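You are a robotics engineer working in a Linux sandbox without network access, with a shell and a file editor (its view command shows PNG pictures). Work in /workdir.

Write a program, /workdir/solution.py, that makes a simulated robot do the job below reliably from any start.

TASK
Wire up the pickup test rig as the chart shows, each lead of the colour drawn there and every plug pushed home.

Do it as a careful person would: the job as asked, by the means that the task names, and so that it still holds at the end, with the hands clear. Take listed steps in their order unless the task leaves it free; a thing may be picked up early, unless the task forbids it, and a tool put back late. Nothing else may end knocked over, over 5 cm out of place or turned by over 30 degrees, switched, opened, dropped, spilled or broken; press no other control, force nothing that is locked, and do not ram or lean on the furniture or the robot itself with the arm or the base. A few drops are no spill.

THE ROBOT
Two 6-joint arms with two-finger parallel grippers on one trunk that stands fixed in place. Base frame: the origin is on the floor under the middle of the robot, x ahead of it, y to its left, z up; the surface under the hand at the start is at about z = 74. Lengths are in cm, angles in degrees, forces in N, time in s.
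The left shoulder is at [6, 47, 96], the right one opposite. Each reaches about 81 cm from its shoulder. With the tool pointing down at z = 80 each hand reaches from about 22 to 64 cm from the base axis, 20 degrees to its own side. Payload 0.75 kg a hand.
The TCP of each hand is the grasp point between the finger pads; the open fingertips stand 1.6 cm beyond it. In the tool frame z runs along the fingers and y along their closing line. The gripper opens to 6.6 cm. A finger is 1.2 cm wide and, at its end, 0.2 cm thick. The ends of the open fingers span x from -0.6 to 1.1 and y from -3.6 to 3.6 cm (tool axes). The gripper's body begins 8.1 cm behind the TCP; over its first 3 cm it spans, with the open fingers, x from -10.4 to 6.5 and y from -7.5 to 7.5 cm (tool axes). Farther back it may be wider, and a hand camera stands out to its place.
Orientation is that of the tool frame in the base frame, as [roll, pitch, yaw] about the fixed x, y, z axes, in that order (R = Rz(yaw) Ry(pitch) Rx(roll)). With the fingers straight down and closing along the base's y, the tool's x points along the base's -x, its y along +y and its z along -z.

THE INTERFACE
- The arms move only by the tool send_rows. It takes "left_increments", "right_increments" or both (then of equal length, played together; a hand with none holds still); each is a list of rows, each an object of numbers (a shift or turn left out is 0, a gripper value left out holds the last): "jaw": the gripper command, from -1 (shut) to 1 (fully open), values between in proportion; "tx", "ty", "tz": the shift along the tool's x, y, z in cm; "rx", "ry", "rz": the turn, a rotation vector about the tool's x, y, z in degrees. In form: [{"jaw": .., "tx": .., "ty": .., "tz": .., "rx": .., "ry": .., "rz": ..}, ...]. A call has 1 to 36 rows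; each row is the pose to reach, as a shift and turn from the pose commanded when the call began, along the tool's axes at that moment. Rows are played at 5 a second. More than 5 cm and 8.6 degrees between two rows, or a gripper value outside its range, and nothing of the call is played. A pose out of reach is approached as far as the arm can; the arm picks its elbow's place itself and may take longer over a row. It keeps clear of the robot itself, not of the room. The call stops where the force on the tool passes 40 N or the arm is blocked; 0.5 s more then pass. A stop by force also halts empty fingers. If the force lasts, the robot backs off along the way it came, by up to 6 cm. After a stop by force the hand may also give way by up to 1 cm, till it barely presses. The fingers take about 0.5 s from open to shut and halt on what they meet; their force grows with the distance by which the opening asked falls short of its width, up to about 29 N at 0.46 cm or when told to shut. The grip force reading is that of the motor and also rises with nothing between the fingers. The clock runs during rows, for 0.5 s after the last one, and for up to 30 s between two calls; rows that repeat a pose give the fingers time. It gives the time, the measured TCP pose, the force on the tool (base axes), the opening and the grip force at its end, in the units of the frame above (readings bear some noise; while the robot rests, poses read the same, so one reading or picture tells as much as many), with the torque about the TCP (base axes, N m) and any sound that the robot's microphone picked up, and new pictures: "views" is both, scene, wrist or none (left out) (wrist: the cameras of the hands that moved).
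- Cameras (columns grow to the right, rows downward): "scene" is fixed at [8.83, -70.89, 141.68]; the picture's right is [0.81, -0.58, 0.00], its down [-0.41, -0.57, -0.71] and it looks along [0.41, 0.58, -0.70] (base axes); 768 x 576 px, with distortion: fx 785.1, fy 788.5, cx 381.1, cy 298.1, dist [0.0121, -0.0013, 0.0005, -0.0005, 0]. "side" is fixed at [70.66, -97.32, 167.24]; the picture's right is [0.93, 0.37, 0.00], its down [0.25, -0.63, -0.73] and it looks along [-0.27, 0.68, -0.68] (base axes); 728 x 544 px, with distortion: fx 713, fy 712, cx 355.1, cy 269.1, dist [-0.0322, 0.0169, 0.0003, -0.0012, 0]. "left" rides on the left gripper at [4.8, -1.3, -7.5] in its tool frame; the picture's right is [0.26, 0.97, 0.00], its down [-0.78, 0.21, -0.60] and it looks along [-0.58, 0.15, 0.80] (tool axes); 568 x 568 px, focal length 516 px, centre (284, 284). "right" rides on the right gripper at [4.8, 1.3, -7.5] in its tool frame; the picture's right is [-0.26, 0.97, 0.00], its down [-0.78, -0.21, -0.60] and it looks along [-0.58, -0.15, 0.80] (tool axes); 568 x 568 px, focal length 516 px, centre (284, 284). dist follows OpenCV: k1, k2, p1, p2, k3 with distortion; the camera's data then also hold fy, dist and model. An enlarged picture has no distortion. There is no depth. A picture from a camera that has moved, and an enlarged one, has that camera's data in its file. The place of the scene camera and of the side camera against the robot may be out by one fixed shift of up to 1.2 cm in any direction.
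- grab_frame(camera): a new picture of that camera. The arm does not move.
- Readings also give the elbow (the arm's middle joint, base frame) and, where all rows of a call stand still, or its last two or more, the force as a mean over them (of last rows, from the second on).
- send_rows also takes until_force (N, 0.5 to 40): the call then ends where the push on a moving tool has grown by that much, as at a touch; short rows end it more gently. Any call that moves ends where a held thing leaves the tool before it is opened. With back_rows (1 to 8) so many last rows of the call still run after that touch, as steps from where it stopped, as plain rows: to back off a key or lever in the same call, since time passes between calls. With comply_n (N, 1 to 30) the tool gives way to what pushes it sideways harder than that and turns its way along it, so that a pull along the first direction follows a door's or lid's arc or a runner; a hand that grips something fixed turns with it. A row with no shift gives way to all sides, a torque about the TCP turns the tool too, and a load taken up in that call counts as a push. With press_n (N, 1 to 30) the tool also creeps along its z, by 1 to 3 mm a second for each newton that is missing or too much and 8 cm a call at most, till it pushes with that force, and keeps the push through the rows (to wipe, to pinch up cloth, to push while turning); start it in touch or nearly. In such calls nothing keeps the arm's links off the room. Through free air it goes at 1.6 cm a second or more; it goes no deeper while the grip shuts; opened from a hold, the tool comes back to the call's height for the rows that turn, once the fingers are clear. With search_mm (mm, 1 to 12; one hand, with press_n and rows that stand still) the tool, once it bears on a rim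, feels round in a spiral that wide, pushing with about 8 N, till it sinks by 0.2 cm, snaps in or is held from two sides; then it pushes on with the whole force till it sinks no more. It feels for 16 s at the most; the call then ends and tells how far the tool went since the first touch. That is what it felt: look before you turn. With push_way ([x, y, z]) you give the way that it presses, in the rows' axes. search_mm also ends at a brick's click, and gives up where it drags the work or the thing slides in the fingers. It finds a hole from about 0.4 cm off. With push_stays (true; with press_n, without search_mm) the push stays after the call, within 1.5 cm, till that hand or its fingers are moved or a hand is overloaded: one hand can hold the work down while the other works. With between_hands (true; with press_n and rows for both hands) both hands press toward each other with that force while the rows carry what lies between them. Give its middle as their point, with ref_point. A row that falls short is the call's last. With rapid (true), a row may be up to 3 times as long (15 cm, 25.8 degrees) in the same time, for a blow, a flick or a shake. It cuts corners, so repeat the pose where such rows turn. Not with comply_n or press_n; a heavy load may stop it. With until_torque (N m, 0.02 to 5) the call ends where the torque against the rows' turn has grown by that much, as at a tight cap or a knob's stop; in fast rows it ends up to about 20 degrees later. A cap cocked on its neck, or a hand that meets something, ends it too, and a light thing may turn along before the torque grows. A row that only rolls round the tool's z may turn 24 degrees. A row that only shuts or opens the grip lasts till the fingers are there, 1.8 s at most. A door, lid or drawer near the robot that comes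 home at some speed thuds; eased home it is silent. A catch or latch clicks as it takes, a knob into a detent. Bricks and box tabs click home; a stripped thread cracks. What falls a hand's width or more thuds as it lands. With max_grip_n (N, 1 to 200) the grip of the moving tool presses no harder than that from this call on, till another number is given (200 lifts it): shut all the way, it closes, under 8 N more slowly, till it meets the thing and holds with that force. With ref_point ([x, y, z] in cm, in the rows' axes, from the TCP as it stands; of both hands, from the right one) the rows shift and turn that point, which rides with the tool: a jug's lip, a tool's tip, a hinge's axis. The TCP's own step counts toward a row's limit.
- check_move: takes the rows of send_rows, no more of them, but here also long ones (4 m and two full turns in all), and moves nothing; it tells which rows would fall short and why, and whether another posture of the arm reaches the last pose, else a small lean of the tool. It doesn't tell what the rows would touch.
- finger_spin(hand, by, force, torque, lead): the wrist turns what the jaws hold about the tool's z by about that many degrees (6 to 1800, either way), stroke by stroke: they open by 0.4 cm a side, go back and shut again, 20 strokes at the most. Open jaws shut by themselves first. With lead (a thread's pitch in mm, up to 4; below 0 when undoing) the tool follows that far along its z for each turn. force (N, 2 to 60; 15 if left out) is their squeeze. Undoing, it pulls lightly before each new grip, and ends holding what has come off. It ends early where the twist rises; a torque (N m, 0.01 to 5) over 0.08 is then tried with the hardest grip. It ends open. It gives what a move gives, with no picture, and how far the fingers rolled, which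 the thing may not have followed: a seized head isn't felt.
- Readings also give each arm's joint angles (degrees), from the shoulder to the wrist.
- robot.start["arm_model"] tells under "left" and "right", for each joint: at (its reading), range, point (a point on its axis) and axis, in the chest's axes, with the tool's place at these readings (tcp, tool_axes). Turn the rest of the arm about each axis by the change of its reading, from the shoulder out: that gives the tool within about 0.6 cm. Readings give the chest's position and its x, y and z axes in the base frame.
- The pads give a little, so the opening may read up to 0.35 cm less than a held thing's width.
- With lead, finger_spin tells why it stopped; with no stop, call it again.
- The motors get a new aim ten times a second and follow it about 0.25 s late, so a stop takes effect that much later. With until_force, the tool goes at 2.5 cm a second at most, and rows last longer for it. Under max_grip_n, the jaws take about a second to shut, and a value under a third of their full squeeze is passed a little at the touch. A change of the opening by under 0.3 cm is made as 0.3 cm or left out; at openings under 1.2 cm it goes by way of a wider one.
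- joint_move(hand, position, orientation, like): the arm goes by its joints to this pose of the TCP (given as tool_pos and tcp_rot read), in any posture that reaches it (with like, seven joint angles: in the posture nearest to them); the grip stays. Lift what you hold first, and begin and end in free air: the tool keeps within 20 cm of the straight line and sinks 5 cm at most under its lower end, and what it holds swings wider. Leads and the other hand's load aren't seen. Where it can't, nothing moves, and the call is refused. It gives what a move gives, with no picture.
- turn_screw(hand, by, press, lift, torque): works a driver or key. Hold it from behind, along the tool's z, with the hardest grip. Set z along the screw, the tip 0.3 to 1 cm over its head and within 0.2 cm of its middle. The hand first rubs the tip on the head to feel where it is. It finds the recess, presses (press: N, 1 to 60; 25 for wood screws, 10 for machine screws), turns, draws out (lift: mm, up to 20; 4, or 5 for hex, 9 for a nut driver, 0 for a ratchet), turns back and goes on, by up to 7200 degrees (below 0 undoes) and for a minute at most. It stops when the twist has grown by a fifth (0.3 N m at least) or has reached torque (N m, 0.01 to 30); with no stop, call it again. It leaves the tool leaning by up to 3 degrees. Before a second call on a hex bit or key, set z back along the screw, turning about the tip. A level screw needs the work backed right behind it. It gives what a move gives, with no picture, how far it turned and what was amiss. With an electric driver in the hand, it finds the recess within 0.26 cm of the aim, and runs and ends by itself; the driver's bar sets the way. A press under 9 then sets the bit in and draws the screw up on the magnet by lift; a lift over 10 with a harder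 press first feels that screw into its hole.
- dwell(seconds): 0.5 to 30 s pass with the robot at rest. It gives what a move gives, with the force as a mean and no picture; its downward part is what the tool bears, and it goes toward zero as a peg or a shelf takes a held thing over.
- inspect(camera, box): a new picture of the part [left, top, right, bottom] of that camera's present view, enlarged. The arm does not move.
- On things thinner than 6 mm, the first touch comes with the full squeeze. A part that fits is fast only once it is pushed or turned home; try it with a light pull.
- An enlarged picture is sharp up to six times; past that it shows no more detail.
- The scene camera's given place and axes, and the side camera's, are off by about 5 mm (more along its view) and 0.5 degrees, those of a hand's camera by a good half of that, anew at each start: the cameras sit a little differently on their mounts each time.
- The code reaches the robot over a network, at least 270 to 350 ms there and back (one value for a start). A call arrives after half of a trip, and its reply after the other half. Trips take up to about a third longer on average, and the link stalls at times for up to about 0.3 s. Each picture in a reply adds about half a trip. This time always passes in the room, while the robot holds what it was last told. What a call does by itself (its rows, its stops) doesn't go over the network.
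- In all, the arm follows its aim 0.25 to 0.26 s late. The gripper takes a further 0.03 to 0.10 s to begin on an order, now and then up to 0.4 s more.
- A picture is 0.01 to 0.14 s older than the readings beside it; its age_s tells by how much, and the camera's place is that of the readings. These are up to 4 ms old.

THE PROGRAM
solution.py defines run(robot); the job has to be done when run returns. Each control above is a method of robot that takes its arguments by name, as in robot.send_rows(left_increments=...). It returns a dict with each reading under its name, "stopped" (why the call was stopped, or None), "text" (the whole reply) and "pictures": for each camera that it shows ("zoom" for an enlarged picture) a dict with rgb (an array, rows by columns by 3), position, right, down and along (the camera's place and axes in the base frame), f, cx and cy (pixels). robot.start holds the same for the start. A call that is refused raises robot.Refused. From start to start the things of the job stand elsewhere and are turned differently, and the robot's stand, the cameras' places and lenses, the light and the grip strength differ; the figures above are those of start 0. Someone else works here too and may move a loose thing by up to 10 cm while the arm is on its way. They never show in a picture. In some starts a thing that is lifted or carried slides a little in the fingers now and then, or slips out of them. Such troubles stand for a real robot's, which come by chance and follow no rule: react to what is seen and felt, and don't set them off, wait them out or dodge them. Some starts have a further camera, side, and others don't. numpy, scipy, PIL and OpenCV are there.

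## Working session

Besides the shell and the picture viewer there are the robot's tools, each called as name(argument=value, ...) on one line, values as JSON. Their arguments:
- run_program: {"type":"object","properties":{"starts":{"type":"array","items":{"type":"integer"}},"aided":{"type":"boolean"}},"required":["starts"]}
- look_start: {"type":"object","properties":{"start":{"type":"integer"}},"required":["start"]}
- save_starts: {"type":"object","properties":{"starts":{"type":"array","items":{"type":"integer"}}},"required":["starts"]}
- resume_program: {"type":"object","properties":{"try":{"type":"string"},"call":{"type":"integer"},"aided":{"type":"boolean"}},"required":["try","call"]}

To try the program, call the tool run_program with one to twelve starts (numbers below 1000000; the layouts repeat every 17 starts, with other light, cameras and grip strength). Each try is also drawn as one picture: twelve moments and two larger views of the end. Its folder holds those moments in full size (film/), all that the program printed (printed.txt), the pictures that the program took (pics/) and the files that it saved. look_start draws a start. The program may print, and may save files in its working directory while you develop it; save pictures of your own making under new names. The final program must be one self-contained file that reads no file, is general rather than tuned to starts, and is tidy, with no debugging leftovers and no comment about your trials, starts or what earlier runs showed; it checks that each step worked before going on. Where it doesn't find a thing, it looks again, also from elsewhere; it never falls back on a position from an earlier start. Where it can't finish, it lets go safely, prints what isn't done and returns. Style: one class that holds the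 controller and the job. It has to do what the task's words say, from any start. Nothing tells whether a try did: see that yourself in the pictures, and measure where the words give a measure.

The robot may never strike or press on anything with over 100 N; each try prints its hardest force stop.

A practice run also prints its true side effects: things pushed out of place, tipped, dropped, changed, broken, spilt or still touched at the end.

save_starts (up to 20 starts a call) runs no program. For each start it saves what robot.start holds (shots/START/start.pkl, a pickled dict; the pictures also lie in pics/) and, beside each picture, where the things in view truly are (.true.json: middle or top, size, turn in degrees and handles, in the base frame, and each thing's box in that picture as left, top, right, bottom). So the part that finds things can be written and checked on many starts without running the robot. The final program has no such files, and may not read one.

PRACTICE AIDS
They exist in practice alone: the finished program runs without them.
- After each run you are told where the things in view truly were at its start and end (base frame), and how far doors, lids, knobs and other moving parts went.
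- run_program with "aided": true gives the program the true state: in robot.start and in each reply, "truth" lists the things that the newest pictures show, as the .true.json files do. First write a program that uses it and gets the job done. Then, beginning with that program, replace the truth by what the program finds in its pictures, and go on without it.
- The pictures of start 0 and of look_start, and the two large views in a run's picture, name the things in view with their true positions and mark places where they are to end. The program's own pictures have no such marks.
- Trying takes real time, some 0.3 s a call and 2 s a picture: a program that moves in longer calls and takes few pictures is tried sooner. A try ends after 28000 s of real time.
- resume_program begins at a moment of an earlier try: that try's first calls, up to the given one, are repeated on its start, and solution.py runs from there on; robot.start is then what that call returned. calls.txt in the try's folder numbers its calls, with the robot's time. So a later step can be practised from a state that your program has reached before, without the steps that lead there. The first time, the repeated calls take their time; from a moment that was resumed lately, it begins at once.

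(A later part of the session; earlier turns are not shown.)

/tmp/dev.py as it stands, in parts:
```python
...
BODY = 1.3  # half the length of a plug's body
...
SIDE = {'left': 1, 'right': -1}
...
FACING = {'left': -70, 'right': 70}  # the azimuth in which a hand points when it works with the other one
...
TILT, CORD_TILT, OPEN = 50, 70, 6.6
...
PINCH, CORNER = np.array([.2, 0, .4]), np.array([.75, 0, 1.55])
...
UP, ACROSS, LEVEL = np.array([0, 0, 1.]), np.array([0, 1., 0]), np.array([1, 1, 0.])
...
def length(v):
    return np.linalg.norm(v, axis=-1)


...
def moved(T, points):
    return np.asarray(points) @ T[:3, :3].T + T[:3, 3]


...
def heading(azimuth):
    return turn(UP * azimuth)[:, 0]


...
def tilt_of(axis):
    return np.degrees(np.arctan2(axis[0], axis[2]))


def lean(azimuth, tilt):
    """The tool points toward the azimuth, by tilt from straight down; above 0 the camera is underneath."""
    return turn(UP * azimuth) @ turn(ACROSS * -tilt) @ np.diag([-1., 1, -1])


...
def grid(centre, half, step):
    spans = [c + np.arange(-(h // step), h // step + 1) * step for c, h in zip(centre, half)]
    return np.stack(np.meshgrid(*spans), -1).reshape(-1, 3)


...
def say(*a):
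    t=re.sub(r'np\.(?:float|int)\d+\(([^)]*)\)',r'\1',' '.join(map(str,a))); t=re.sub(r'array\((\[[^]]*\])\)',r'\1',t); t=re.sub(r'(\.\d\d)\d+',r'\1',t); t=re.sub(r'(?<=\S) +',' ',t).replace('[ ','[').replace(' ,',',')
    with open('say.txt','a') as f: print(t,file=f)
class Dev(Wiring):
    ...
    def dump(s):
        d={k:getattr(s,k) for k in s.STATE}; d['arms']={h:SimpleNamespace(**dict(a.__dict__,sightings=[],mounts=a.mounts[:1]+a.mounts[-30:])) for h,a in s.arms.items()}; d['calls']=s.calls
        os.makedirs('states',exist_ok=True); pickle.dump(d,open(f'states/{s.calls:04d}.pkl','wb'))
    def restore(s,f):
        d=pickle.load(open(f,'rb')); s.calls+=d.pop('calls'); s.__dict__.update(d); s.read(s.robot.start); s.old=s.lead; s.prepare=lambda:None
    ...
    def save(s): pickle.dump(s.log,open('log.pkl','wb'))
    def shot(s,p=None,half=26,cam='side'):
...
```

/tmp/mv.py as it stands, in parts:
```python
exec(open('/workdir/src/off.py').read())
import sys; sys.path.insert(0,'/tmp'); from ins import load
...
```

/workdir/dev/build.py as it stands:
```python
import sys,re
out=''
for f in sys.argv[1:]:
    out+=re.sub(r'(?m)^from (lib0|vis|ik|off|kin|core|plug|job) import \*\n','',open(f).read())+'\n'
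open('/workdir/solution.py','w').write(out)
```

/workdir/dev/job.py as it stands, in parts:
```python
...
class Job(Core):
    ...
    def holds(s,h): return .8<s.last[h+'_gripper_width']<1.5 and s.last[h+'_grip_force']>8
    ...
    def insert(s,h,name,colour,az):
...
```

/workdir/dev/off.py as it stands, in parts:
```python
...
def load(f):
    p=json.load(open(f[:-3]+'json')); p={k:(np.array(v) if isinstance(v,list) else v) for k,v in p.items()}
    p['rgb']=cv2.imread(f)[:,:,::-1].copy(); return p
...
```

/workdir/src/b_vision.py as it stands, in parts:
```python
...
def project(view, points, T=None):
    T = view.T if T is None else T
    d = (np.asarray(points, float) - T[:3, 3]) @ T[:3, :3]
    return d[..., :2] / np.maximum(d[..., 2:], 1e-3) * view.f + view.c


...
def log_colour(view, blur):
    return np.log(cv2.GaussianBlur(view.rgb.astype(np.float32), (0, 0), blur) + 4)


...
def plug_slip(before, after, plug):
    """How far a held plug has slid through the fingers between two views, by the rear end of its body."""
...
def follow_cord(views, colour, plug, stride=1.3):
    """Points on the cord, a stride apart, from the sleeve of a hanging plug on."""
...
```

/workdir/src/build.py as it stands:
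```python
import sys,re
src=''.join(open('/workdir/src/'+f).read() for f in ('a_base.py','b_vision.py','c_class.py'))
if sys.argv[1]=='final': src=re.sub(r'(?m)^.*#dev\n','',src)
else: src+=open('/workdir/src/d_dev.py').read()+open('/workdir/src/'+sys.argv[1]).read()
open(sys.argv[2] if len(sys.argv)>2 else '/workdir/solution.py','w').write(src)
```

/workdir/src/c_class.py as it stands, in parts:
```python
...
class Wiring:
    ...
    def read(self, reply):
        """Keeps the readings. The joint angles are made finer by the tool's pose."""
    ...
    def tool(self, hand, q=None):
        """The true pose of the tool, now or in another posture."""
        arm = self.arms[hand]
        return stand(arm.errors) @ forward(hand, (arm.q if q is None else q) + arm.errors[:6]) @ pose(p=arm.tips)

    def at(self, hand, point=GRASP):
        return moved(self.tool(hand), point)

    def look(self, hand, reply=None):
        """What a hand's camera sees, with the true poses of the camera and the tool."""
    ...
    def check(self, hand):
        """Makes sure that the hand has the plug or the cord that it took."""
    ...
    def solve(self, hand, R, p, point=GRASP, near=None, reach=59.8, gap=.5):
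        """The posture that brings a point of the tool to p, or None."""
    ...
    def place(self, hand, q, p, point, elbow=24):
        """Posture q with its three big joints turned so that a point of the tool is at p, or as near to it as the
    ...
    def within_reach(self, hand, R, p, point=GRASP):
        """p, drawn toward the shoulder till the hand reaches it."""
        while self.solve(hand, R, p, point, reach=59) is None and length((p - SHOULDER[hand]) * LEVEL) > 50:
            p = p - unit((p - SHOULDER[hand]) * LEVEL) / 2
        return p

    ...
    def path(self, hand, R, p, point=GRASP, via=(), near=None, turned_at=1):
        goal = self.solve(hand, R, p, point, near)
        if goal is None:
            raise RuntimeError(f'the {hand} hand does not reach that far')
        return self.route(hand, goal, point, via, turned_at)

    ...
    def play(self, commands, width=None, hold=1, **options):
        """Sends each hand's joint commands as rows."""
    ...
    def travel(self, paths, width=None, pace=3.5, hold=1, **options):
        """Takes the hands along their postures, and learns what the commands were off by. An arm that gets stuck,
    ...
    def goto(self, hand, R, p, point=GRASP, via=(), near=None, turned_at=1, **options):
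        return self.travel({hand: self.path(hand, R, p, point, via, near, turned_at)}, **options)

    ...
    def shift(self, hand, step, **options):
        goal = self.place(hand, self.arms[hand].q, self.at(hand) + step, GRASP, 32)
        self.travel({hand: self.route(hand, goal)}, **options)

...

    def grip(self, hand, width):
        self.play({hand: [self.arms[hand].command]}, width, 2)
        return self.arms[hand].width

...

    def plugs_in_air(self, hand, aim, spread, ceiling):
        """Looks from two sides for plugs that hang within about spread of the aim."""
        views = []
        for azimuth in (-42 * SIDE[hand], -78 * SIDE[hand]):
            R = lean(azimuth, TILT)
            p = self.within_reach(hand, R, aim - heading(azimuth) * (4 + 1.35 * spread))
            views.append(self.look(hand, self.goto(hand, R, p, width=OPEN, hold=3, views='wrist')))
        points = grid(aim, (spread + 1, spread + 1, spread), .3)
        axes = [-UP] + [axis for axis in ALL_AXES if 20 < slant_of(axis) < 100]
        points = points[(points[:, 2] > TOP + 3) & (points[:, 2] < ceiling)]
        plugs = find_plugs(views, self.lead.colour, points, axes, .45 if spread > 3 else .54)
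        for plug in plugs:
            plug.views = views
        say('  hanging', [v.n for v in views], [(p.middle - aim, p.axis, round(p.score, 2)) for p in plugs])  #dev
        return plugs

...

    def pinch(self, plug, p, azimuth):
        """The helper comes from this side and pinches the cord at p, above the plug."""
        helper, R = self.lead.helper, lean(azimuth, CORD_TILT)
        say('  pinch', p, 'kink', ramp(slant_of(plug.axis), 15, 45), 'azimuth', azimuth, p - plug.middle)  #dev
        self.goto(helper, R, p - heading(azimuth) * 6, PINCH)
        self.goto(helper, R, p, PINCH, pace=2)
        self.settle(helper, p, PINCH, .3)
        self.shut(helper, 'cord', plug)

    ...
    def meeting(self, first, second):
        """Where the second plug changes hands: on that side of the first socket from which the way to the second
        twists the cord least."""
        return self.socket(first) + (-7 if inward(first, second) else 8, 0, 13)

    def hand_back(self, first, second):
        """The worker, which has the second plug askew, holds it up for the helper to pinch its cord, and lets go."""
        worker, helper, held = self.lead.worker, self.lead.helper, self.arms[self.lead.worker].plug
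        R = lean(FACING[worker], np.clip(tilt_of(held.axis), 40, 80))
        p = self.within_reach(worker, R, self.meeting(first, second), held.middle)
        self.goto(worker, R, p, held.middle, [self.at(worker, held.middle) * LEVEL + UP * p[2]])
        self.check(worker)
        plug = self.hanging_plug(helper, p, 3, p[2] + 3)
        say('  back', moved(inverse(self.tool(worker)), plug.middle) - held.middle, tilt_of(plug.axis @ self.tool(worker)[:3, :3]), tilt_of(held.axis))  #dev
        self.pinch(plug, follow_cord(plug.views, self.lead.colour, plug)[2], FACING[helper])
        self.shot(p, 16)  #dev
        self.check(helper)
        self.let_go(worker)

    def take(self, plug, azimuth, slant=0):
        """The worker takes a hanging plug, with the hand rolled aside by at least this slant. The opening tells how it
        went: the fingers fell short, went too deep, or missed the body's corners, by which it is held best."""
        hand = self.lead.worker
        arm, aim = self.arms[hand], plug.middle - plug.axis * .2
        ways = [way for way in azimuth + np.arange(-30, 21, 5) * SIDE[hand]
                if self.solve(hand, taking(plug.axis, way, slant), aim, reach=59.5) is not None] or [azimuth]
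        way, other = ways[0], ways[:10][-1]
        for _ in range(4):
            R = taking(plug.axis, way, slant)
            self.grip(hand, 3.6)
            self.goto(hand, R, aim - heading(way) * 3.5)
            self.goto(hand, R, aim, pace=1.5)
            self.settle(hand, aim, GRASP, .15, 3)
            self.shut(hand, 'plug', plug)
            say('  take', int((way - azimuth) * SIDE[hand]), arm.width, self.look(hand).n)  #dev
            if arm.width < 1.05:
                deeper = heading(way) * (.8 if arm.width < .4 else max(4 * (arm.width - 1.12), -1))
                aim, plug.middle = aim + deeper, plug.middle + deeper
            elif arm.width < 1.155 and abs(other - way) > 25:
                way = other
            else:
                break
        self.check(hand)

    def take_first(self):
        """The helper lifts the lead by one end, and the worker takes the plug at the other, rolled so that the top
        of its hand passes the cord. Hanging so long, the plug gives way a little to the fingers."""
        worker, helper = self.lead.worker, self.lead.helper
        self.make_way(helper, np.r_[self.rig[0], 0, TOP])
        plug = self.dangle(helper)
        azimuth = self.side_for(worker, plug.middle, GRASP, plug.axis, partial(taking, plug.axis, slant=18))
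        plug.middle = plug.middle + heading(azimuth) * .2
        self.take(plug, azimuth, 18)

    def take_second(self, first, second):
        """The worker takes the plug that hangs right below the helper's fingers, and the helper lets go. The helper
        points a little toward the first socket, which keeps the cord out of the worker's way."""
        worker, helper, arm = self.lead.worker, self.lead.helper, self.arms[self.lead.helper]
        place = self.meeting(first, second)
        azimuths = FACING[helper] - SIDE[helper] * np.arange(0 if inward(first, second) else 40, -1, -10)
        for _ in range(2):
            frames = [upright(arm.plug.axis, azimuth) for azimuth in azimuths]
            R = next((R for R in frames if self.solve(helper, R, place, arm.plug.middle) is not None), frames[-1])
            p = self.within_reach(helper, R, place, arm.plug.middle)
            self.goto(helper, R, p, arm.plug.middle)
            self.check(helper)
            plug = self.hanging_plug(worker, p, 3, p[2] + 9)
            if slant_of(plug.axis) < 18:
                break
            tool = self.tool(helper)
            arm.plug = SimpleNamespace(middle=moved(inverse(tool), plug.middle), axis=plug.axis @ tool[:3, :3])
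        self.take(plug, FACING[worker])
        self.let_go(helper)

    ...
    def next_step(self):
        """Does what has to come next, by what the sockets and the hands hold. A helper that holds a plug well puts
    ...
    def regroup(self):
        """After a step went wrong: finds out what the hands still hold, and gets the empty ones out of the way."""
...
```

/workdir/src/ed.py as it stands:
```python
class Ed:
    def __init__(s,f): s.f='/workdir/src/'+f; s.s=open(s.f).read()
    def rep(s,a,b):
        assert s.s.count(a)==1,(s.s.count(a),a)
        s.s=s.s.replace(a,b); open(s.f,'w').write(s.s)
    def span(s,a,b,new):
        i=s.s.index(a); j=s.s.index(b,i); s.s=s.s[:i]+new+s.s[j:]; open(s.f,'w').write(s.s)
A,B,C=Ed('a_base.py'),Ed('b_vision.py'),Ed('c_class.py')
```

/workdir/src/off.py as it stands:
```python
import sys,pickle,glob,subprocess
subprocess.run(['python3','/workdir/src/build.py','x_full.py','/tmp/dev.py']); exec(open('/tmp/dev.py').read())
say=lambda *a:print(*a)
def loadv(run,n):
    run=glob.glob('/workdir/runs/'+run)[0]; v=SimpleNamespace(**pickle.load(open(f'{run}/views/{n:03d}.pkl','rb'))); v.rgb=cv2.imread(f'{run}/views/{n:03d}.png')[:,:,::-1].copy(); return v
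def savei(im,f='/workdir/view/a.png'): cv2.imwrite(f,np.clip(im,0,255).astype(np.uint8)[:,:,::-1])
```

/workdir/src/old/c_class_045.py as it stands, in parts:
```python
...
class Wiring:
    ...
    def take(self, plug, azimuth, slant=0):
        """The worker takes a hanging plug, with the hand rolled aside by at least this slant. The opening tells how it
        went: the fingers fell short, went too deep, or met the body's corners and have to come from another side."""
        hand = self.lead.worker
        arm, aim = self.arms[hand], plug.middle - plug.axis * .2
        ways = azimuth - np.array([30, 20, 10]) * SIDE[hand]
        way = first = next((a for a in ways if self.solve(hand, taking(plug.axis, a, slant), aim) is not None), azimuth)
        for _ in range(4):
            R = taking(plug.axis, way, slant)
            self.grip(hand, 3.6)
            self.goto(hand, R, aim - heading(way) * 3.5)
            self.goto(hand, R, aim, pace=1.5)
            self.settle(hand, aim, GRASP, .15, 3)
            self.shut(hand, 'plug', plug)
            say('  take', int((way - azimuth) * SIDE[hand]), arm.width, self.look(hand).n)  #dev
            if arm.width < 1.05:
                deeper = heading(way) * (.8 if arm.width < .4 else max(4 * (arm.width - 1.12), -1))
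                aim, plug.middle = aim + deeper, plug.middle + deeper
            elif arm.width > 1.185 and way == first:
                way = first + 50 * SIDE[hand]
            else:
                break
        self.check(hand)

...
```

View /workdir/view/a.png

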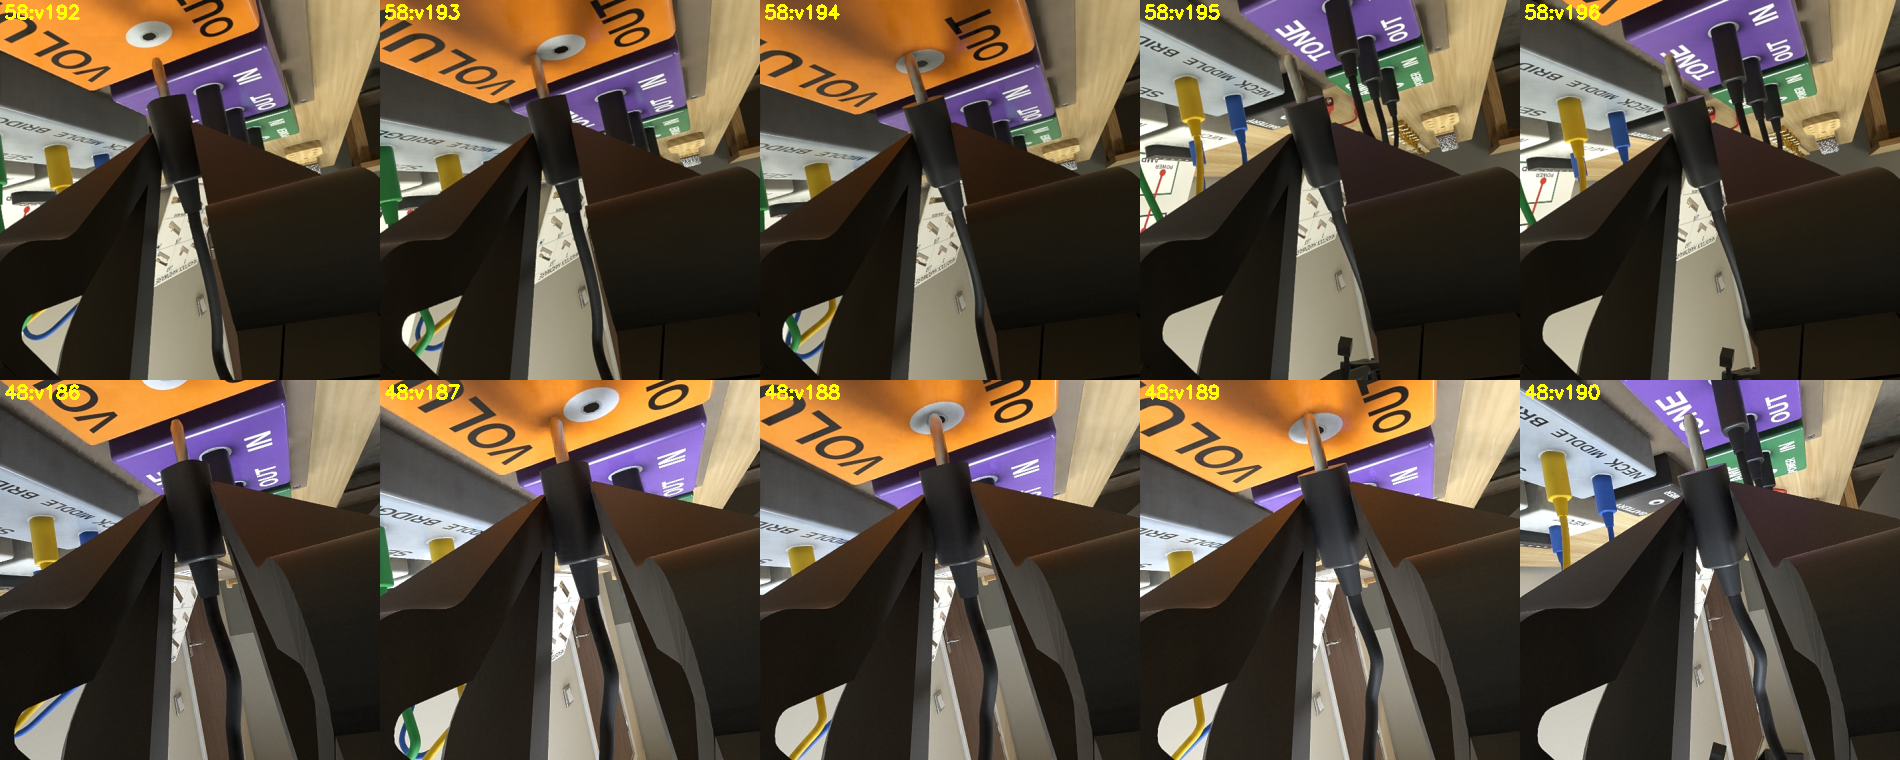

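```bash
cd /workdir; cat /tmp/mv.py | head -30; cat > /tmp/piv.py <<'E'
import sys; sys.path.insert(0,'/tmp'); from ins import *
exec(open('/workdir/src/off.py').read())
from multiprocessing import Pool
S=[s for s in load(sys.argv[1:])]
def track(a,b,uv,size,win):
    t=cv2.getRectSubPix(log_colour(a,1),size,tuple(uv)); w=cv2.getRectSubPix(log_colour(b,1),(size[0]+2*win,size[1]+2*win),tuple(uv))
    m=cv2.matchTemplate(w,t,cv2.TM_CCOEFF_NORMED); j,i=np.unravel_index(m.argmax(),m.shape)
    def sub(v,k): return k+(0 if k in(0,len(v)-1) else .5*(v[k-1]-v[k+1])/(v[k-1]-2*v[k]+v[k+1]-1e-9))
    return np.array([sub(m[j],i)-win,sub(m[:,i],j)-win,m.max()])
def f(s):
    r=s['run'].replace('_','_start')
    try: a,b=loadv(r,s['nv']),loadv(r,s['n'])
    except Exception as e: return None
    t=np.radians(s['tilt']); ax=np.array([np.sin(t),0,np.cos(t)])
    rear,front=project(a,moved(a.tool,s['mid']+ax*np.array([[-BODY],[BODY]])))
    s['rear']=track(a,b,rear,(44,28),14); s['front']=track(a,b,front+[0,4],(50,34),14); s['w0'],s['w1']=a.width,b.width
    return s
with Pool(2) as p: S=[s for s in p.map(f,S) if s]
pickle.dump(S,open('/tmp/piv.pkl','wb')); print(len(S))
E
time python3 /tmp/piv.py 041 042 043 044 045 046
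```

```text
exec(open('/workdir/src/off.py').read())
import sys; sys.path.insert(0,'/tmp'); from ins import load
import collections
S=[s for s in load(sys.argv[1:]) if s['ev']]
def sh(a,b,p,size=(44,28)):
    place=tuple(project(a,moved(a.tool,p)))
    t,w=(cv2.getRectSubPix(log_colour(v,1),sz,place) for v,sz in((a,size),(b,(size[0]+20,size[1]+60))))
    M=cv2.matchTemplate(w,t,cv2.TM_CCOEFF_NORMED); i,j=np.unravel_index(M.argmax(),M.shape); return i-30,j-10
for s in S:
    run=s['run'].replace('_','_start'); ax=np.array([np.sin(np.radians(s['tilt'])),0,np.cos(np.radians(s['tilt']))])
    a,b=loadv(run,s['nv']),loadv(run,s['n'])
    s['ref']=sh(a,b,s['mid']-ax*BODY)
    s['pre']=sh(a,loadv(run,s['nv']-3),s['mid']-ax*BODY) if s['kind']=='second' else (0,0)
    s['dw']=a.width-b.width
pickle.dump(S,open('/tmp/mv.pkl','wb'))
for kind in('table','second'):
    for bad in(0,1):
        s=[x for x in S if x['kind']==kind and (x['out']!='snap')==bad]
        print(kind,bad,'ref dy',sorted(collections.Counter(int(np.clip(x['ref'][0],-6,6)) for x in s).items()),'\n    pre dy',sorted(collections.Counter(int(np.clip(x['pre'][0],-6,6)) for x in s).items()))
for s in S:
    if s['out']!='snap': print(s['run'],s['sock'],s['kind'],[int(v) for v in s['pre']],[int(v) for v in s['ref']],round(s['dw'],2),s['shifts'],s['out'])
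706
real	0m19.723s
user	0m28.787s
sys	0m7.780s
```

```bash
cd /workdir; cat > /tmp/piv2.py <<'E'
import pickle,numpy as np,collections
np.set_printoptions(precision=1,suppress=True,linewidth=200)
S=pickle.load(open('/tmp/piv.pkl','rb'))
def row(name,s):
    if not s: return
    sg=np.array([1 if x['hand']=='left' else -1 for x in s])
    r=np.array([x['rear'][:2] for x in s]); f=np.array([x['front'][:2] for x in s]); r[:,0]*=sg; f[:,0]*=sg
    e=np.array([x['err'][0] for x in s])
    print(f'{name:22s} n{len(s):4d} bad {sum(x["out"]!="snap" for x in s):3d} rear dy',np.percentile(r[:,1],[10,50,90]),'front dx',np.percentile(f[:,0],[10,50,90]),'dy',np.percentile(f[:,1],[10,50,90]),'err %.2f dw %.3f'%(e.mean(),np.mean([x['w0']-x['w1'] for x in s])))
row('table',[s for s in S if s['kind']=='table'])
for lo,hi in((1,1.095),(1.095,1.115),(1.115,1.135),(1.135,1.155),(1.155,1.175),(1.175,1.195),(1.195,1.215),(1.215,2)):
    row(f'{lo}-{hi}',[s for s in S if s['kind']!='table' and lo<=s['w0']<hi])
for k in sorted({s['sock'] for s in S}):
    for kind in('table','second'): row(k+' '+kind,[s for s in S if s['sock']==k and s['kind']==kind])
print(np.histogram([s['w0'] for s in S if s['kind']=='table'],np.arange(1.045,1.26,.01))[0])
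E
python3 /tmp/piv2.py
```

```text
table                  n 355 bad   2 rear dy [-0.1  0.   0.3] front dx [-0.5  1.1  3.9] dy [-0.3  0.3  1.7] err 0.10 dw 0.001
1-1.095                n  58 bad   3 rear dy [-0.   0.1  2.2] front dx [-2.8  0.4  3.7] dy [-2.8  0.1  1.7] err 0.12 dw 0.000
1.095-1.115            n  68 bad   5 rear dy [-0.   0.1  1.8] front dx [-1.9  0.3  3.9] dy [-4.   0.   1.7] err 0.11 dw 0.003
1.115-1.135            n  59 bad  10 rear dy [-0.   0.3  2.4] front dx [-1.9  1.   4.6] dy [-2.1  0.1  2.8] err 0.10 dw 0.006
1.135-1.155            n  63 bad   5 rear dy [-0.1  0.2  4.1] front dx [-1.6  0.8  4.3] dy [-1.   0.3  4.9] err 0.11 dw 0.008
1.155-1.175            n  26 bad   0 rear dy [-0.1  0.1  0.9] front dx [-0.7  0.6  3. ] dy [-0.3  0.2  1.8] err 0.08 dw 0.011
1.175-1.195            n  11 bad   1 rear dy [-0.   0.2  3.4] front dx [0.2 0.5 2.1] dy [0.1 0.6 3. ] err 0.12 dw 0.002
1.195-1.215            n  29 bad   3 rear dy [-0.1  0.1  0.9] front dx [-0.6  1.2  4.4] dy [-0.1  0.6  3.7] err 0.09 dw 0.002
1.215-2                n  37 bad   2 rear dy [-0.   0.5  1.6] front dx [-1.2  0.8  3.8] dy [-0.1  0.9  2.2] err 0.08 dw 0.001
amp in table           n  10 bad   0 rear dy [-0.1  0.1  0.3] front dx [-3.6  2.8  7.4] dy [-7.3 -0.6  0.1] err 0.14 dw 0.000
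amp in second          n  39 bad   5 rear dy [0.  0.7 2.8] front dx [-2.8  0.2  5.4] dy [-5.6 -0.7  2.2] err 0.11 dw 0.006
amp power second       n  47 bad   8 rear dy [-0.1  0.8  3.7] front dx [-2.9  0.2  1.9] dy [-0.1  0.6  2.9] err 0.08 dw 0.004
battery table          n  50 bad   1 rear dy [-0.1 -0.   0.1] front dx [0.3 2.  3.5] dy [0.  0.4 1.2] err 0.08 dw 0.000
bridge pickup table    n  52 bad   0 rear dy [-0.   0.   0.1] front dx [-0.5  1.1  5.1] dy [-0.3  0.4  1.7] err 0.11 dw 0.000
middle pickup table    n  53 bad   1 rear dy [-0.1 -0.   0. ] front dx [-0.8  1.   2.6] dy [-0.3  1.   2.1] err 0.09 dw 0.001
neck pickup table      n  52 bad   0 rear dy [-0.1  0.   0.2] front dx [-0.6  1.6  3.5] dy [-0.2  1.   2. ] err 0.08 dw 0.000
selector bridge second n  52 bad   3 rear dy [-0.1  0.1  1.7] front dx [-0.8  0.3  2.3] dy [-0.2  0.1  1. ] err 0.11 dw 0.004
selector middle table  n   3 bad   0 rear dy [0.  0.  0.1] front dx [0.8 2.7 4.5] dy [0.5 0.9 1.8] err 0.11 dw 0.000
selector middle second n  53 bad   0 rear dy [-0.1  0.1  0.8] front dx [-0.   1.4  5. ] dy [-0.1  0.4  2.9] err 0.09 dw 0.003
selector neck second   n  51 bad   2 rear dy [-0.1  0.1  1. ] front dx [0.3 1.8 4. ] dy [0.  0.8 3. ] err 0.10 dw 0.004
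selector out table     n  49 bad   0 rear dy [-0.   0.   0.3] front dx [0.  0.9 3.1] dy [-0.   0.2  1. ] err 0.10 dw 0.000
tone in table          n  39 bad   0 rear dy [0.  0.1 0.3] front dx [-0.3  0.2  1.6] dy [0.  0.1 1.2] err 0.14 dw 0.001
tone out table         n  39 bad   0 rear dy [-0.1  0.1  0.5] front dx [-0.5  1.1  4.4] dy [-0.1  0.3  1.5] err 0.11 dw 0.001
volume in second       n  47 bad   3 rear dy [0.  0.3 2.9] front dx [-2.2 -0.1  2.3] dy [-0.2  0.2  3.1] err 0.10 dw 0.007
volume out table       n   8 bad   0 rear dy [-0.   0.1  0.3] front dx [1.3 2.8 6.3] dy [-8.4 -1.8  0.5] err 0.17 dw 0.011
volume out second      n  38 bad   4 rear dy [-0.   0.4  1.6] front dx [-1.7  1.1  4.4] dy [-6.8 -0.2  1.5] err 0.13 dw 0.002
[  0   9  52 161  66  54  10   2   0   0   1   0   0   0   0   0   0   0   0   0   0]
```

```bash
cd /workdir; cat >> /tmp/piv2.py <<'E'
print()
w0={r:np.median([s['w0'] for s in S if s['run']==r and s['kind']=='table']) for r in {s['run'] for s in S}}
for s in S: s['dw']=s['w0']-w0[s['run']]
E_=(-1,.005,.015,.025,.045,.065,.085,.11,.135,1)
for lo,hi in zip(E_,E_[1:]): row(f'{lo}-{hi}',[s for s in S if s['kind']!='table' and lo<=s['dw']<hi])
for s in S:
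    t=np.radians(s['tilt']); ax=np.array([np.sin(t),np.cos(t)]); fw=np.array([-np.cos(t),np.sin(t)])
    m=s['mid'][[0,2]]-s['h'][0]*fw+s['h'][2]*ax; s['d']=(m-[.2,1.13])@fw; s['a']=(m-[.2,1.13])@ax
for k in 'da':
  for kind in ('table','second'):
    v=np.array([s[k] for s in S if s['kind']==kind]); q=np.percentile(v,[0,15,50,85,100])
    for lo,hi in zip(q,q[1:]): row(f'{k} {kind} {lo:.2f} {hi:.2f}',[s for s in S if s['kind']==kind and lo<=s[k]<=hi])
E
python3 /tmp/piv2.py | sed -n '/^$/,$p'
```

```text
-1-0.005               n  49 bad   4 rear dy [-0.   0.1  2.2] front dx [-2.1  0.2  3.4] dy [-2.3  0.   1.9] err 0.12 dw 0.000
0.005-0.015            n  15 bad   0 rear dy [0.  0.2 1.5] front dx [-2.5  1.6  4.7] dy [-6.9 -0.2  1.1] err 0.13 dw 0.000
0.015-0.025            n  30 bad   2 rear dy [-0.   0.1  1.7] front dx [-1.2  0.4  2.8] dy [-1.3 -0.   1. ] err 0.10 dw 0.003
0.025-0.045            n  80 bad  10 rear dy [0.  0.3 2. ] front dx [-2.3  0.6  4.2] dy [-3.9  0.1  1.8] err 0.11 dw 0.004
0.045-0.065            n  55 bad   4 rear dy [-0.1  0.2  2.1] front dx [-1.1  1.1  4.1] dy [-0.8  0.2  2.7] err 0.11 dw 0.009
0.065-0.085            n  41 bad   3 rear dy [-0.1  0.3  4.9] front dx [-1.2  0.6  2.8] dy [-0.1  0.3  5.2] err 0.10 dw 0.011
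0.085-0.11             n  14 bad   2 rear dy [-0.   0.1  3.6] front dx [-0.3  0.5  2.3] dy [-0.2  0.4  2.4] err 0.09 dw 0.006
0.11-0.135             n  51 bad   4 rear dy [-0.1  0.1  1.6] front dx [-2.   1.1  4.6] dy [-0.2  0.8  3.6] err 0.10 dw 0.000
0.135-1                n  16 bad   0 rear dy [0.  0.6 1.5] front dx [-0.8  0.6  1.9] dy [0.1 0.7 1. ] err 0.06 dw 0.003
d table -0.46 -0.24    n  54 bad   0 rear dy [-0.   0.   0.2] front dx [-0.4  1.1  3.9] dy [-0.1  0.7  1.6] err 0.10 dw 0.000
d table -0.24 -0.11    n 124 bad   1 rear dy [-0.   0.   0.2] front dx [-0.4  0.9  3.7] dy [-0.2  0.2  1.1] err 0.12 dw 0.001
d table -0.11 0.02     n 124 bad   1 rear dy [-0.1  0.   0.2] front dx [-0.4  1.2  4.3] dy [-0.3  0.4  1.9] err 0.09 dw 0.000
d table 0.02 0.59      n  54 bad   0 rear dy [-0.1  0.   0.3] front dx [-0.7  1.3  4.2] dy [-0.3  0.9  1.9] err 0.11 dw 0.001
d second -1.12 -0.45   n  49 bad   6 rear dy [0.  0.4 4.6] front dx [-2.9  0.3  2.7] dy [-0.2  0.3  3.3] err 0.11 dw 0.005
d second -0.45 -0.24   n 115 bad   9 rear dy [-0.   0.2  1.6] front dx [-1.3  0.8  4.3] dy [-0.8  0.3  2.1] err 0.07 dw 0.004
d second -0.24 -0.09   n 115 bad   3 rear dy [-0.1  0.1  1.3] front dx [-1.1  0.9  3.9] dy [-2.1  0.1  1.8] err 0.11 dw 0.004
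d second -0.09 0.26    n  49 bad   7 rear dy [-0.   0.5  2.5] front dx [-1.9  0.3  4.2] dy [-0.7  0.7  5.1] err 0.16 dw 0.005
a table -0.30 -0.04    n  54 bad   1 rear dy [-0.1 -0.   0.1] front dx [-0.9  1.6  4.7] dy [-0.2  0.9  2. ] err 0.11 dw 0.000
a table -0.04 0.13     n 124 bad   1 rear dy [-0.1  0.   0.3] front dx [-0.4  1.5  3.5] dy [-0.3  0.7  1.6] err 0.10 dw 0.000
a table 0.13 0.31      n 124 bad   0 rear dy [-0.   0.   0.2] front dx [-0.5  0.9  4. ] dy [-0.1  0.2  1.4] err 0.11 dw 0.000
a table 0.31 0.78      n  54 bad   0 rear dy [-0.   0.   0.3] front dx [-0.2  0.7  3.7] dy [-0.5  0.2  1.3] err 0.10 dw 0.001
a second -0.67 -0.10   n  49 bad   6 rear dy [-0.1  0.1  3.6] front dx [-3.3  0.4  3.5] dy [-0.2  0.3  3.3] err 0.11 dw 0.004
a second -0.10 0.04    n 115 bad   8 rear dy [-0.1  0.1  1.6] front dx [-1.   0.8  4.8] dy [-3.2  0.2  2.9] err 0.09 dw 0.004
a second 0.04 0.18     n 115 bad   7 rear dy [-0.   0.3  2.2] front dx [-1.7  0.7  3.7] dy [-1.   0.2  1.8] err 0.10 dw 0.004
a second 0.18 0.86     n  49 bad   4 rear dy [-0.   0.2  1.8] front dx [-2.2  1.   2.9] dy [-0.9  0.1  2.2] err 0.12 dw 0.006
```

```bash
cd /workdir; cat > /tmp/piv3.py <<'E'
import pickle,numpy as np,collections,re
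np.set_printoptions(precision=2,suppress=True,linewidth=200)
S=pickle.load(open('/tmp/piv.pkl','rb'))
logs={}
for s in S:
    r=s['run'].replace('_','_start')
    if r not in logs: logs={r:pickle.load(open(f'runs/{r}/log.pkl','rb'))}
    v=pickle.load(open(f'runs/{r}/views/{s["n"]:03d}.pkl','rb')); c=v['call']
    o=[e[2] for e in logs[r][:c+1] if 'time' in e[2]][-1]; h=v['hand']
    s['F']=np.array(o[h+'_contact_force']); s['g']=o[h+'_grip_force']; s['oth']=o[('left' if h=='right' else 'right')+'_gripper_width']; s['H']=h
pickle.dump(S,open('/tmp/piv.pkl','wb'))
T=[s for s in S if s['kind']!='table']
by=collections.defaultdict(list)
for s in T: by[int(s['run'].split('_')[1])].append(s)
print({k:f"{sum(abs(s['rear'][1])>1 for s in v)}/{len(v)} g{np.mean([s['g'] for s in v]):.0f}" for k,v in sorted(by.items())})
for name,f in(('Fz',lambda s:s['F'][2]),('g',lambda s:s['g']),('errz',lambda s:s['err'][2]),('erry',lambda s:abs(s['err'][1])),('errx',lambda s:s['err'][0]),('y',lambda s:abs(s['mid'][1])),('dtilt',lambda s:s['tilt']-s['tilt0'])):
  for kind in(0,1):
    U=[s for s in S if (s['kind']!='table')==kind]; v=np.array([f(s) for s in U]); b=np.array([abs(s['rear'][1])>1 for s in U]); q=np.percentile(v,[0,20,40,60,80,100])
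    print(name,kind,' | '.join(f'{lo:.2f}..{hi:.2f} {b[(v>=lo)&(v<=hi)].sum()}/{((v>=lo)&(v<=hi)).sum()}' for lo,hi in zip(q,q[1:])))
for kind in('end','second'):
    U=[s for s in S if s['kind']==kind]; print(kind,len(U),sum(abs(s['rear'][1])>1 for s in U))
E
python3 /tmp/piv3.py
```

```text
{21: '2/7 g33', 34: '2/7 g33', 35: '11/30 g31', 36: '2/7 g33', 37: '0/7 g23', 38: '7/28 g33', 39: '1/7 g24', 40: '0/7 g28', 41: '1/5 g24', 42: '1/11 g25', 43: '0/14 g30', 44: '3/6 g23', 45: '4/28 g28', 46: '7/20 g25', 47: '10/25 g30', 48: '4/24 g25', 49: '7/19 g24', 50: '4/14 g25', 53: '4/19 g33', 55: '1/7 g33', 57: '1/7 g33', 58: '3/13 g28', 59: '3/11 g33', 61: '0/6 g28', 68: '1/15 g33', 73: '1/7 g24'}
Fz 0 4.30..7.60 0/73 | 7.60..8.70 1/80 | 8.70..9.54 0/78 | 9.54..10.80 1/75 | 10.80..14.70 0/72
Fz 1 4.80..8.20 8/72 | 8.20..9.30 20/81 | 9.30..10.30 8/71 | 10.30..11.30 26/75 | 11.30..17.70 23/74
g 0 22.70..24.80 0/73 | 24.80..27.90 1/78 | 27.90..30.34 1/75 | 30.34..32.90 0/90 | 32.90..33.60 0/72
g 1 22.30..24.80 17/71 | 24.80..28.00 13/81 | 28.00..30.40 16/75 | 30.40..32.90 19/77 | 32.90..33.80 17/73
errz 0 -0.28..-0.14 1/71 | -0.14..-0.11 0/72 | -0.11..-0.07 0/105 | -0.07..-0.04 0/90 | -0.04..0.08 1/76
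errz 1 -0.29..-0.18 10/78 | -0.18..-0.13 20/86 | -0.13..-0.09 16/98 | -0.09..-0.05 9/82 | -0.05..0.35 37/75
erry 0 0.00..0.03 1/80 | 0.03..0.07 2/103 | 0.07..0.10 0/82 | 0.10..0.15 0/90 | 0.15..0.29 0/78
erry 1 0.00..0.03 18/86 | 0.03..0.07 19/88 | 0.07..0.11 13/79 | 0.11..0.16 22/83 | 0.16..0.43 26/80
errx 0 -0.15..0.03 0/80 | 0.03..0.08 0/80 | 0.08..0.13 1/106 | 0.13..0.17 1/80 | 0.17..0.38 1/78
errx 1 -0.20..0.03 11/76 | 0.03..0.08 13/76 | 0.08..0.12 14/87 | 0.12..0.18 24/96 | 0.18..0.36 28/75
y 0 0.00..0.01 1/142 | 0.01..0.02 0/104 | 0.02..0.03 0/74 | 0.03..0.04 1/114 | 0.04..0.09 1/139
y 1 0.00..0.01 25/89 | 0.01..0.03 33/131 | 0.03..0.04 19/94 | 0.04..0.07 30/150 | 0.07..0.25 21/90
dtilt 0 -6.34..-0.37 0/71 | -0.37..0.34 1/77 | 0.34..0.93 1/74 | 0.93..1.46 0/73 | 1.46..4.72 1/72
dtilt 1 -5.75..-1.46 26/71 | -1.46..-0.60 21/74 | -0.60..0.00 13/81 | 0.00..0.78 10/84 | 0.78..6.60 14/71
end 24 6
second 327 74
```

```bash
cd /workdir/src; python3 - <<'E'
from ed import *
C.span('    def plugs_in_air(','        points = grid(aim, (spread','''    def side_views(self, hand, aim, spread):
        """Looks at what is within about spread of the aim from two sides."""
        views = []
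        for azimuth in (-42 * SIDE[hand], -78 * SIDE[hand]):
            R = lean(azimuth, TILT)
            p = self.within_reach(hand, R, aim - heading(azimuth) * (4 + 1.35 * spread))
            views.append(self.look(hand, self.goto(hand, R, p, width=OPEN, hold=3, views='wrist')))
        return views

    def plugs_in_air(self, hand, aim, spread, ceiling):
        """The plugs that hang within about spread of the aim."""
        views = self.side_views(hand, aim, spread)
''')
C.rep('''    def pinch(self, plug, p, azimuth):
        """The helper comes from this side and pinches the cord at p, above the plug."""''','''    def pinch(self, plug, p, azimuth, width=OPEN):
        """The helper comes from this side and pinches the cord at p, above the plug."""''')
C.rep("        self.goto(helper, R, p - heading(azimuth) * 6, PINCH)\n","        self.goto(helper, R, p - heading(azimuth) * 6, PINCH, width=width)\n")
C.span('''        R = lean(FACING[worker], np.clip(tilt_of(held.axis), 40, 80))''','''        self.shot(p, 16)''','''        p = self.within_reach(helper, lean(FACING[helper], CORD_TILT), self.meeting(first, second) + UP * 6, PINCH)
        p = p - UP * 6 - heading(FACING[helper])
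        frames = [lean(FACING[worker] - SIDE[worker] * more, np.clip(tilt_of(held.axis), TILT, 80)) for more in (20, 0)]
        R = next((R for R in frames if self.solve(worker, R, p, held.middle, reach=59) is not None), frames[-1])
        self.goto(worker, R, p, held.middle, [self.at(worker, held.middle) * LEVEL + UP * p[2]])
        self.check(worker)
        plug = SimpleNamespace(middle=self.at(worker, held.middle), axis=self.tool(worker)[:3, :3] @ held.axis)
        cord = follow_cord(self.side_views(helper, p, 3), self.lead.colour, plug)
        self.pinch(plug, cord[2:4].mean(0), FACING[helper], 3.6)
''')
C.rep("    def take(self, plug, azimuth, slant=0):","    def take(self, plug, azimuth, slant=0, higher=.2):")
C.rep("plug.middle - plug.axis * .2\n","plug.middle - plug.axis * higher\n")
C.rep("or missed the body's corners, by which it is held best.","or met the body's corners and have to come from another side.")
C.rep("elif arm.width < 1.155 and abs(other - way) > 25:","elif arm.width > 1.185 and abs(other - way) > 20:")
C.rep('''    def take_first(self):''','''    def seat(self):
        """With a light grip the worker slides its fingers a little along the plug, against the cord that the helper
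        holds. That lets the plug roll onto its flats, where it neither slips nor turns."""
        hand, arm = self.lead.worker, self.arms[self.lead.worker]
        top, axis = self.at(self.lead.helper, PINCH), self.tool(hand)[:3, :3] @ arm.plug.axis
        depth, before = length(self.at(hand, arm.plug.middle) - top), self.look(hand)
        say('  seat', depth, self.at(hand, arm.plug.middle) - top - axis * depth, arm.width)  #dev
        try:
            self.grip(hand, 0, max_grip_n=7)
            for more in np.arange(0, 2.6, .25):
                q = self.place(hand, arm.q, top + axis * (depth + more), arm.plug.middle)
                slip = plug_slip(before, self.look(hand, self.travel({hand: [q]}, views='wrist')), arm.plug)
                say('   slide', more, (self.at(hand, arm.plug.middle) - top) @ axis - depth, (self.at(self.lead.helper, PINCH) - top) @ axis, slip, arm.width, arm.squeeze, self.reading[hand + '_contact_force'][2], self.nview)  #dev
                if slip > .28:
                    break
        finally:
            self.grip(hand, 0, max_grip_n=200)
        arm.plug.middle = arm.plug.middle - arm.plug.axis * slip
        self.shift(hand, -axis * .5)
        say('  seated', arm.width, arm.squeeze, self.look(hand).n)  #dev
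        self.check(hand)

    def take_first(self):''')
C.rep('''        self.take(plug, FACING[worker])
''','''        self.take(plug, FACING[worker], higher=.55)
        self.seat()
''')
C.rep('''    def grip(self, hand, width):
        self.play({hand: [self.arms[hand].command]}, width, 2)''','''    def grip(self, hand, width, **options):
        self.play({hand: [self.arms[hand].command]}, width, 2, **options)''')
E
cat x_tmp.py; ls ../runs/046_start47/states | head -12; grep -n " step" ../runs/046_start47/say.txt | head -8
```

```text
class W(Dev):
    def press(s,hand,*a):
        Dev.press(s,hand,*a); s.look(hand); s.shot(s.at(hand)-UP,4.5,'side'); s.shot(s.at(hand)-UP,4.5,'scene')
    def stroke(s,hand,*a):
        p=Dev.stroke(s,hand,*a); s.shot(s.at(hand)-UP,4.5,'side'); s.shot(s.at(hand)-UP,4.5,'scene'); return p
    def push_by_sleeve(s,*a): raise KeyError
def run(robot):
    s=W(robot); s.restore(STATE)
    try: s.next_step()
    except KeyError: pass
    finally: s.save()
STATE='/workdir/runs/034_start4/states/0429.pkl'
0024.pkl
0036.pkl
0046.pkl
0067.pkl
0081.pkl
0104.pkl
0115.pkl
0125.pkl
0151.pkl
0168.pkl
0194.pkl
0205.pkl
19: step yellow [] [] None None call 24 t 83.8
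26: step yellow [] [] plug None call 36 t 128.4
30: step yellow [] [] plug cord call 46 t 183.2
46: step yellow ['middle pickup'] [] None cord call 67 t 231.5
49: step yellow ['middle pickup'] [] plug None call 81 t 267.7
67: step blue [] [] None None call 104 t 315.5
74: step blue [] [] plug None call 115 t 359.1
78: step blue [] [] plug cord call 125 t 409.3
```

```bash
cd /workdir/src; cat > x_seat.py <<'E'
class W(Dev):
    def find_hole(s,hand,*a):
        r=Dev.find_hole(s,hand,*a)
        if not s.done:
            s.done=True; s.shift(hand,UP*4); s.shift(hand,UP*9); s.arms[hand].askew=True; raise RuntimeError('on purpose')
        return r
def run(robot):
    s=W(robot); s.restore(STATE); s.done=False
    for a in s.arms.values(): a.moving=None
    try:
        for _ in range(8):
            if s.home>=set(s.lead.sockets): break
            try: s.next_step()
            except RuntimeError as e: say('FAIL',e); s.regroup()
    finally: s.save()
STATE='/workdir/runs/046_start47/states/0067.pkl'
E
python3 build.py x_seat.py
```

```text
(no output)
```

resume_program(try="046_start47", call=67, aided=true)

```text
start 47: the program ran to its end; ended at 438 s after 99 calls; force stops 0; side effects: none; picture: runs/047_start47/film.png
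truly, at the start (base frame, cm): blue lead middle [62.6, 37.2, 74.3]; blue plug middle [62.2, 27.6, 74.6], turned 121.0 degrees; blue plug middle [58.3, 28.7, 74.6], turned 32.0 degrees; yellow lead middle [52.2, 34.5, 74.3]; yellow plug middle [54.4, 25.2, 74.6], turned 116.0 degrees; yellow plug middle [50.4, 25.1, 74.6], turned 124.0 degrees; red lead middle [40.9, 39.1, 74.3]; red plug middle [45.7, 31.2, 74.6], turned 152.0 degrees; red plug middle [41.9, 29.8, 74.6], turned 59.0 degrees; black lead middle [34.1, 37.4, 74.3]; black plug middle [34.6, 27.8, 74.6], turned 133.0 degrees; black plug middle [30.7, 28.5, 74.6], turned 128.0 degrees; green lead middle [55.0, -31.0, 74.3]; green plug middle [56.6, -21.6, 74.6], turned 50.0 degrees; green plug middle [52.6, -21.8, 74.6], turned 138.0 degrees; black lead middle [47.7, -30.0, 74.3]
truly, at the end (base frame, cm): blue lead middle [62.6, 37.2, 74.3]; blue plug middle [62.2, 27.6, 74.6], turned 121.0 degrees; blue plug middle [58.3, 28.7, 74.6], turned 32.0 degrees; yellow lead middle [51.6, 0.6, 87.5]; yellow plug middle [46.1, 2.3, 79.3], turned 96.0 degrees; yellow plug middle [56.7, 3.5, 79.3], turned 103.0 degrees; red lead middle [40.9, 39.1, 74.3]; red plug middle [45.7, 31.2, 74.6], turned 152.0 degrees; red plug middle [41.9, 29.8, 74.6], turned 59.0 degrees; black lead middle [34.1, 37.4, 74.3]; black plug middle [34.6, 27.8, 74.6], turned 133.0 degrees; black plug middle [30.7, 28.5, 74.6], turned 128.0 degrees; green lead middle [55.0, -31.0, 74.3]; green plug middle [56.6, -21.6, 74.6], turned 50.0 degrees; green plug middle [52.6, -21.8, 74.6], turned 138.0 degrees; black lead middle [47.7, -30.0, 74.3]
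```

```bash
cd /workdir; cut -c1-170 runs/047*/say.txt
```

```text
 step yellow ['middle pickup'] [] None cord call 69 t 231.5
  hanging [2, 3] [([-0.46, -0.58, -0.37], [-0.06, -0.1, -0.99], 0.73)]
  take -30 1.17 4
  seat 7.13 [0.22 -0.23 0.02] 1.17
   slide 0.0 0.12 0.07 0.0 1.22 7.8 -0.5 6
   slide 0.25 0.16 0.11 0.05 1.22 7.1 3.1 7
   slide 0.5 0.22 0.15 0.05 1.22 7.6 1.3 8
   slide 0.75 0.63 0.36 0.14 1.21 7.1 4.5 9
   slide 1.0 0.72 0.43 0.16 1.2 6.7 5.2 10
   slide 1.25 1.35 0.55 0.55 1.18 6.1 5.6 11
  seated 1.09 30.1 12
 step yellow ['middle pickup'] [] plug None call 92 t 278.5
  approach selector middle -82.97 50.13
  carried [-0.35 -0.05 -0.77] [[3.7, -1.7, -0.2]]
  in hand 15 [-0.02 0.14 0.91] was [0.1 -0. 1.01] tilt 55.40 50.09 0.73
  ref 16 stroke err [0.03 0.19 -0.15] hole [0.42 -0.13 -0.15] seen [0.03 -0.06 0. ]
   slip 0.0
  try [0. 0.] got [-0.03 0.05 -0.35]
   slip 0.01 17
FAIL on purpose
 step yellow ['middle pickup'] [] plug None call 109 t 318.1
  pinch [50.6 2.96 97.37] kink 0.0 azimuth 70 [0.94 -0.15 5.61]
  shot 1
 step yellow ['middle pickup'] [] None cord call 121 t 342.5
  hanging [22, 23] [([0.95, -0.46, -0.02], [-0., -0.06, -1. ], 0.73)]
  take -30 1.1 24
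  seat 6.00 [0.06 -0.12 0.01] 1.1
   slide 0.0 0.09 0.03 0.0 1.16 7.9 1.4 26
   slide 0.25 0.20 0.07 0.01 1.16 7.6 3.8 27
   slide 0.5 0.19 0.12 0.01 1.16 7.9 2.9 28
   slide 0.75 0.44 0.20 0.01 1.16 7.8 4.5 29
   slide 1.0 0.73 0.38 0.09 1.17 8.0 6.0 30
   slide 1.25 1.22 0.62 0.31 1.16 7.8 7.4 31
  seated 1.09 30.0 32
 step yellow ['middle pickup'] [] plug None call 144 t 387.5
  approach selector middle -82.97 50.13
  carried [0.06 0.14 -0.77] [[1.7, -0.9, 0.8]]
  in hand 35 [0.14 0.15 1.04] was [0.16 -0. 1.06] tilt 56.13 49.96 0.73
  ref 36 stroke err [0.11 -0.13 -0.12] hole [0.45 -0.14 -0.12] seen [-0.03 -0.1 0. ]
   slip 0.0
  try [0. 0.] got [-0.09 0.05 -0.4 ]
   slip 0.0 37
   press 6.0 tilt 57.02 [-0.02 0.03 -0.72] F [-3.29 -0.93 7. ] 1.08
   shift 0 39
   press 11.0 tilt 58.44 [0.06 0.02 -0.87] F [-3.7 -0.91 13.4 ] 1.08
   press 13.0 tilt 60.59 [0.11 0.04 -0.89] F [-0.63 -0.03 15.7 ] 1.08
   press 13.0 tilt 57.02 [-0. 0.05 -1.12] F [-3.29 -0.93 15.1 ] 1.08
   TEXT ['heard: snap']
   press 14.0 tilt 62.73 [0.12 0.02 -1.5 ] F [-0.76 -0.82 15.7 ] 1.08
   press 14.0 tilt 62.73 [0.13 0.02 -1.51] F [-2.48 -1.37 22. ] 1.08
  corner 0.34
```

```bash
cd /workdir/src; python3 - <<'E'
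from ed import *
C.span("        hand, arm = self.lead.worker, self.arms[self.lead.worker]\n        top, axis","        finally:",'''        hand, helper, arm = self.lead.worker, self.lead.helper, self.arms[self.lead.worker]
        start, axis = self.at(hand, arm.plug.middle), self.tool(hand)[:3, :3] @ arm.plug.axis
        before = self.look(hand)
        say('  seat', start - self.at(helper, PINCH), axis, arm.width)  #dev
        try:
            self.grip(hand, 0, max_grip_n=6)
            for more in np.arange(.25, 2.6, .25):
                top = self.at(helper, PINCH)
                q = self.place(hand, arm.q, top + axis * ((start - top) @ axis + more), arm.plug.middle)
                slip = plug_slip(before, self.look(hand, self.travel({hand: [q]}, views='wrist')), arm.plug)
                d = (self.at(hand, arm.plug.middle) - self.at(helper, PINCH)) @ self.tool(hand)[:3, :3]; say('   slide', more, 'line tilt', tilt_of(d), 'y', d[1], 'len', length(d), 'slip', slip, arm.width, arm.squeeze, self.reading[hand + '_contact_force'][2], self.nview)  #dev
                if slip > .25:
                    break
''')
E
sed -i 's/if not s.done:/if s.done<2:/; s/s.done=True;/s.done+=1;/; s/s.done=False/s.done=0/; s/range(8)/range(11)/' x_seat.py; python3 build.py x_seat.py
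```

```text
(no output)
```

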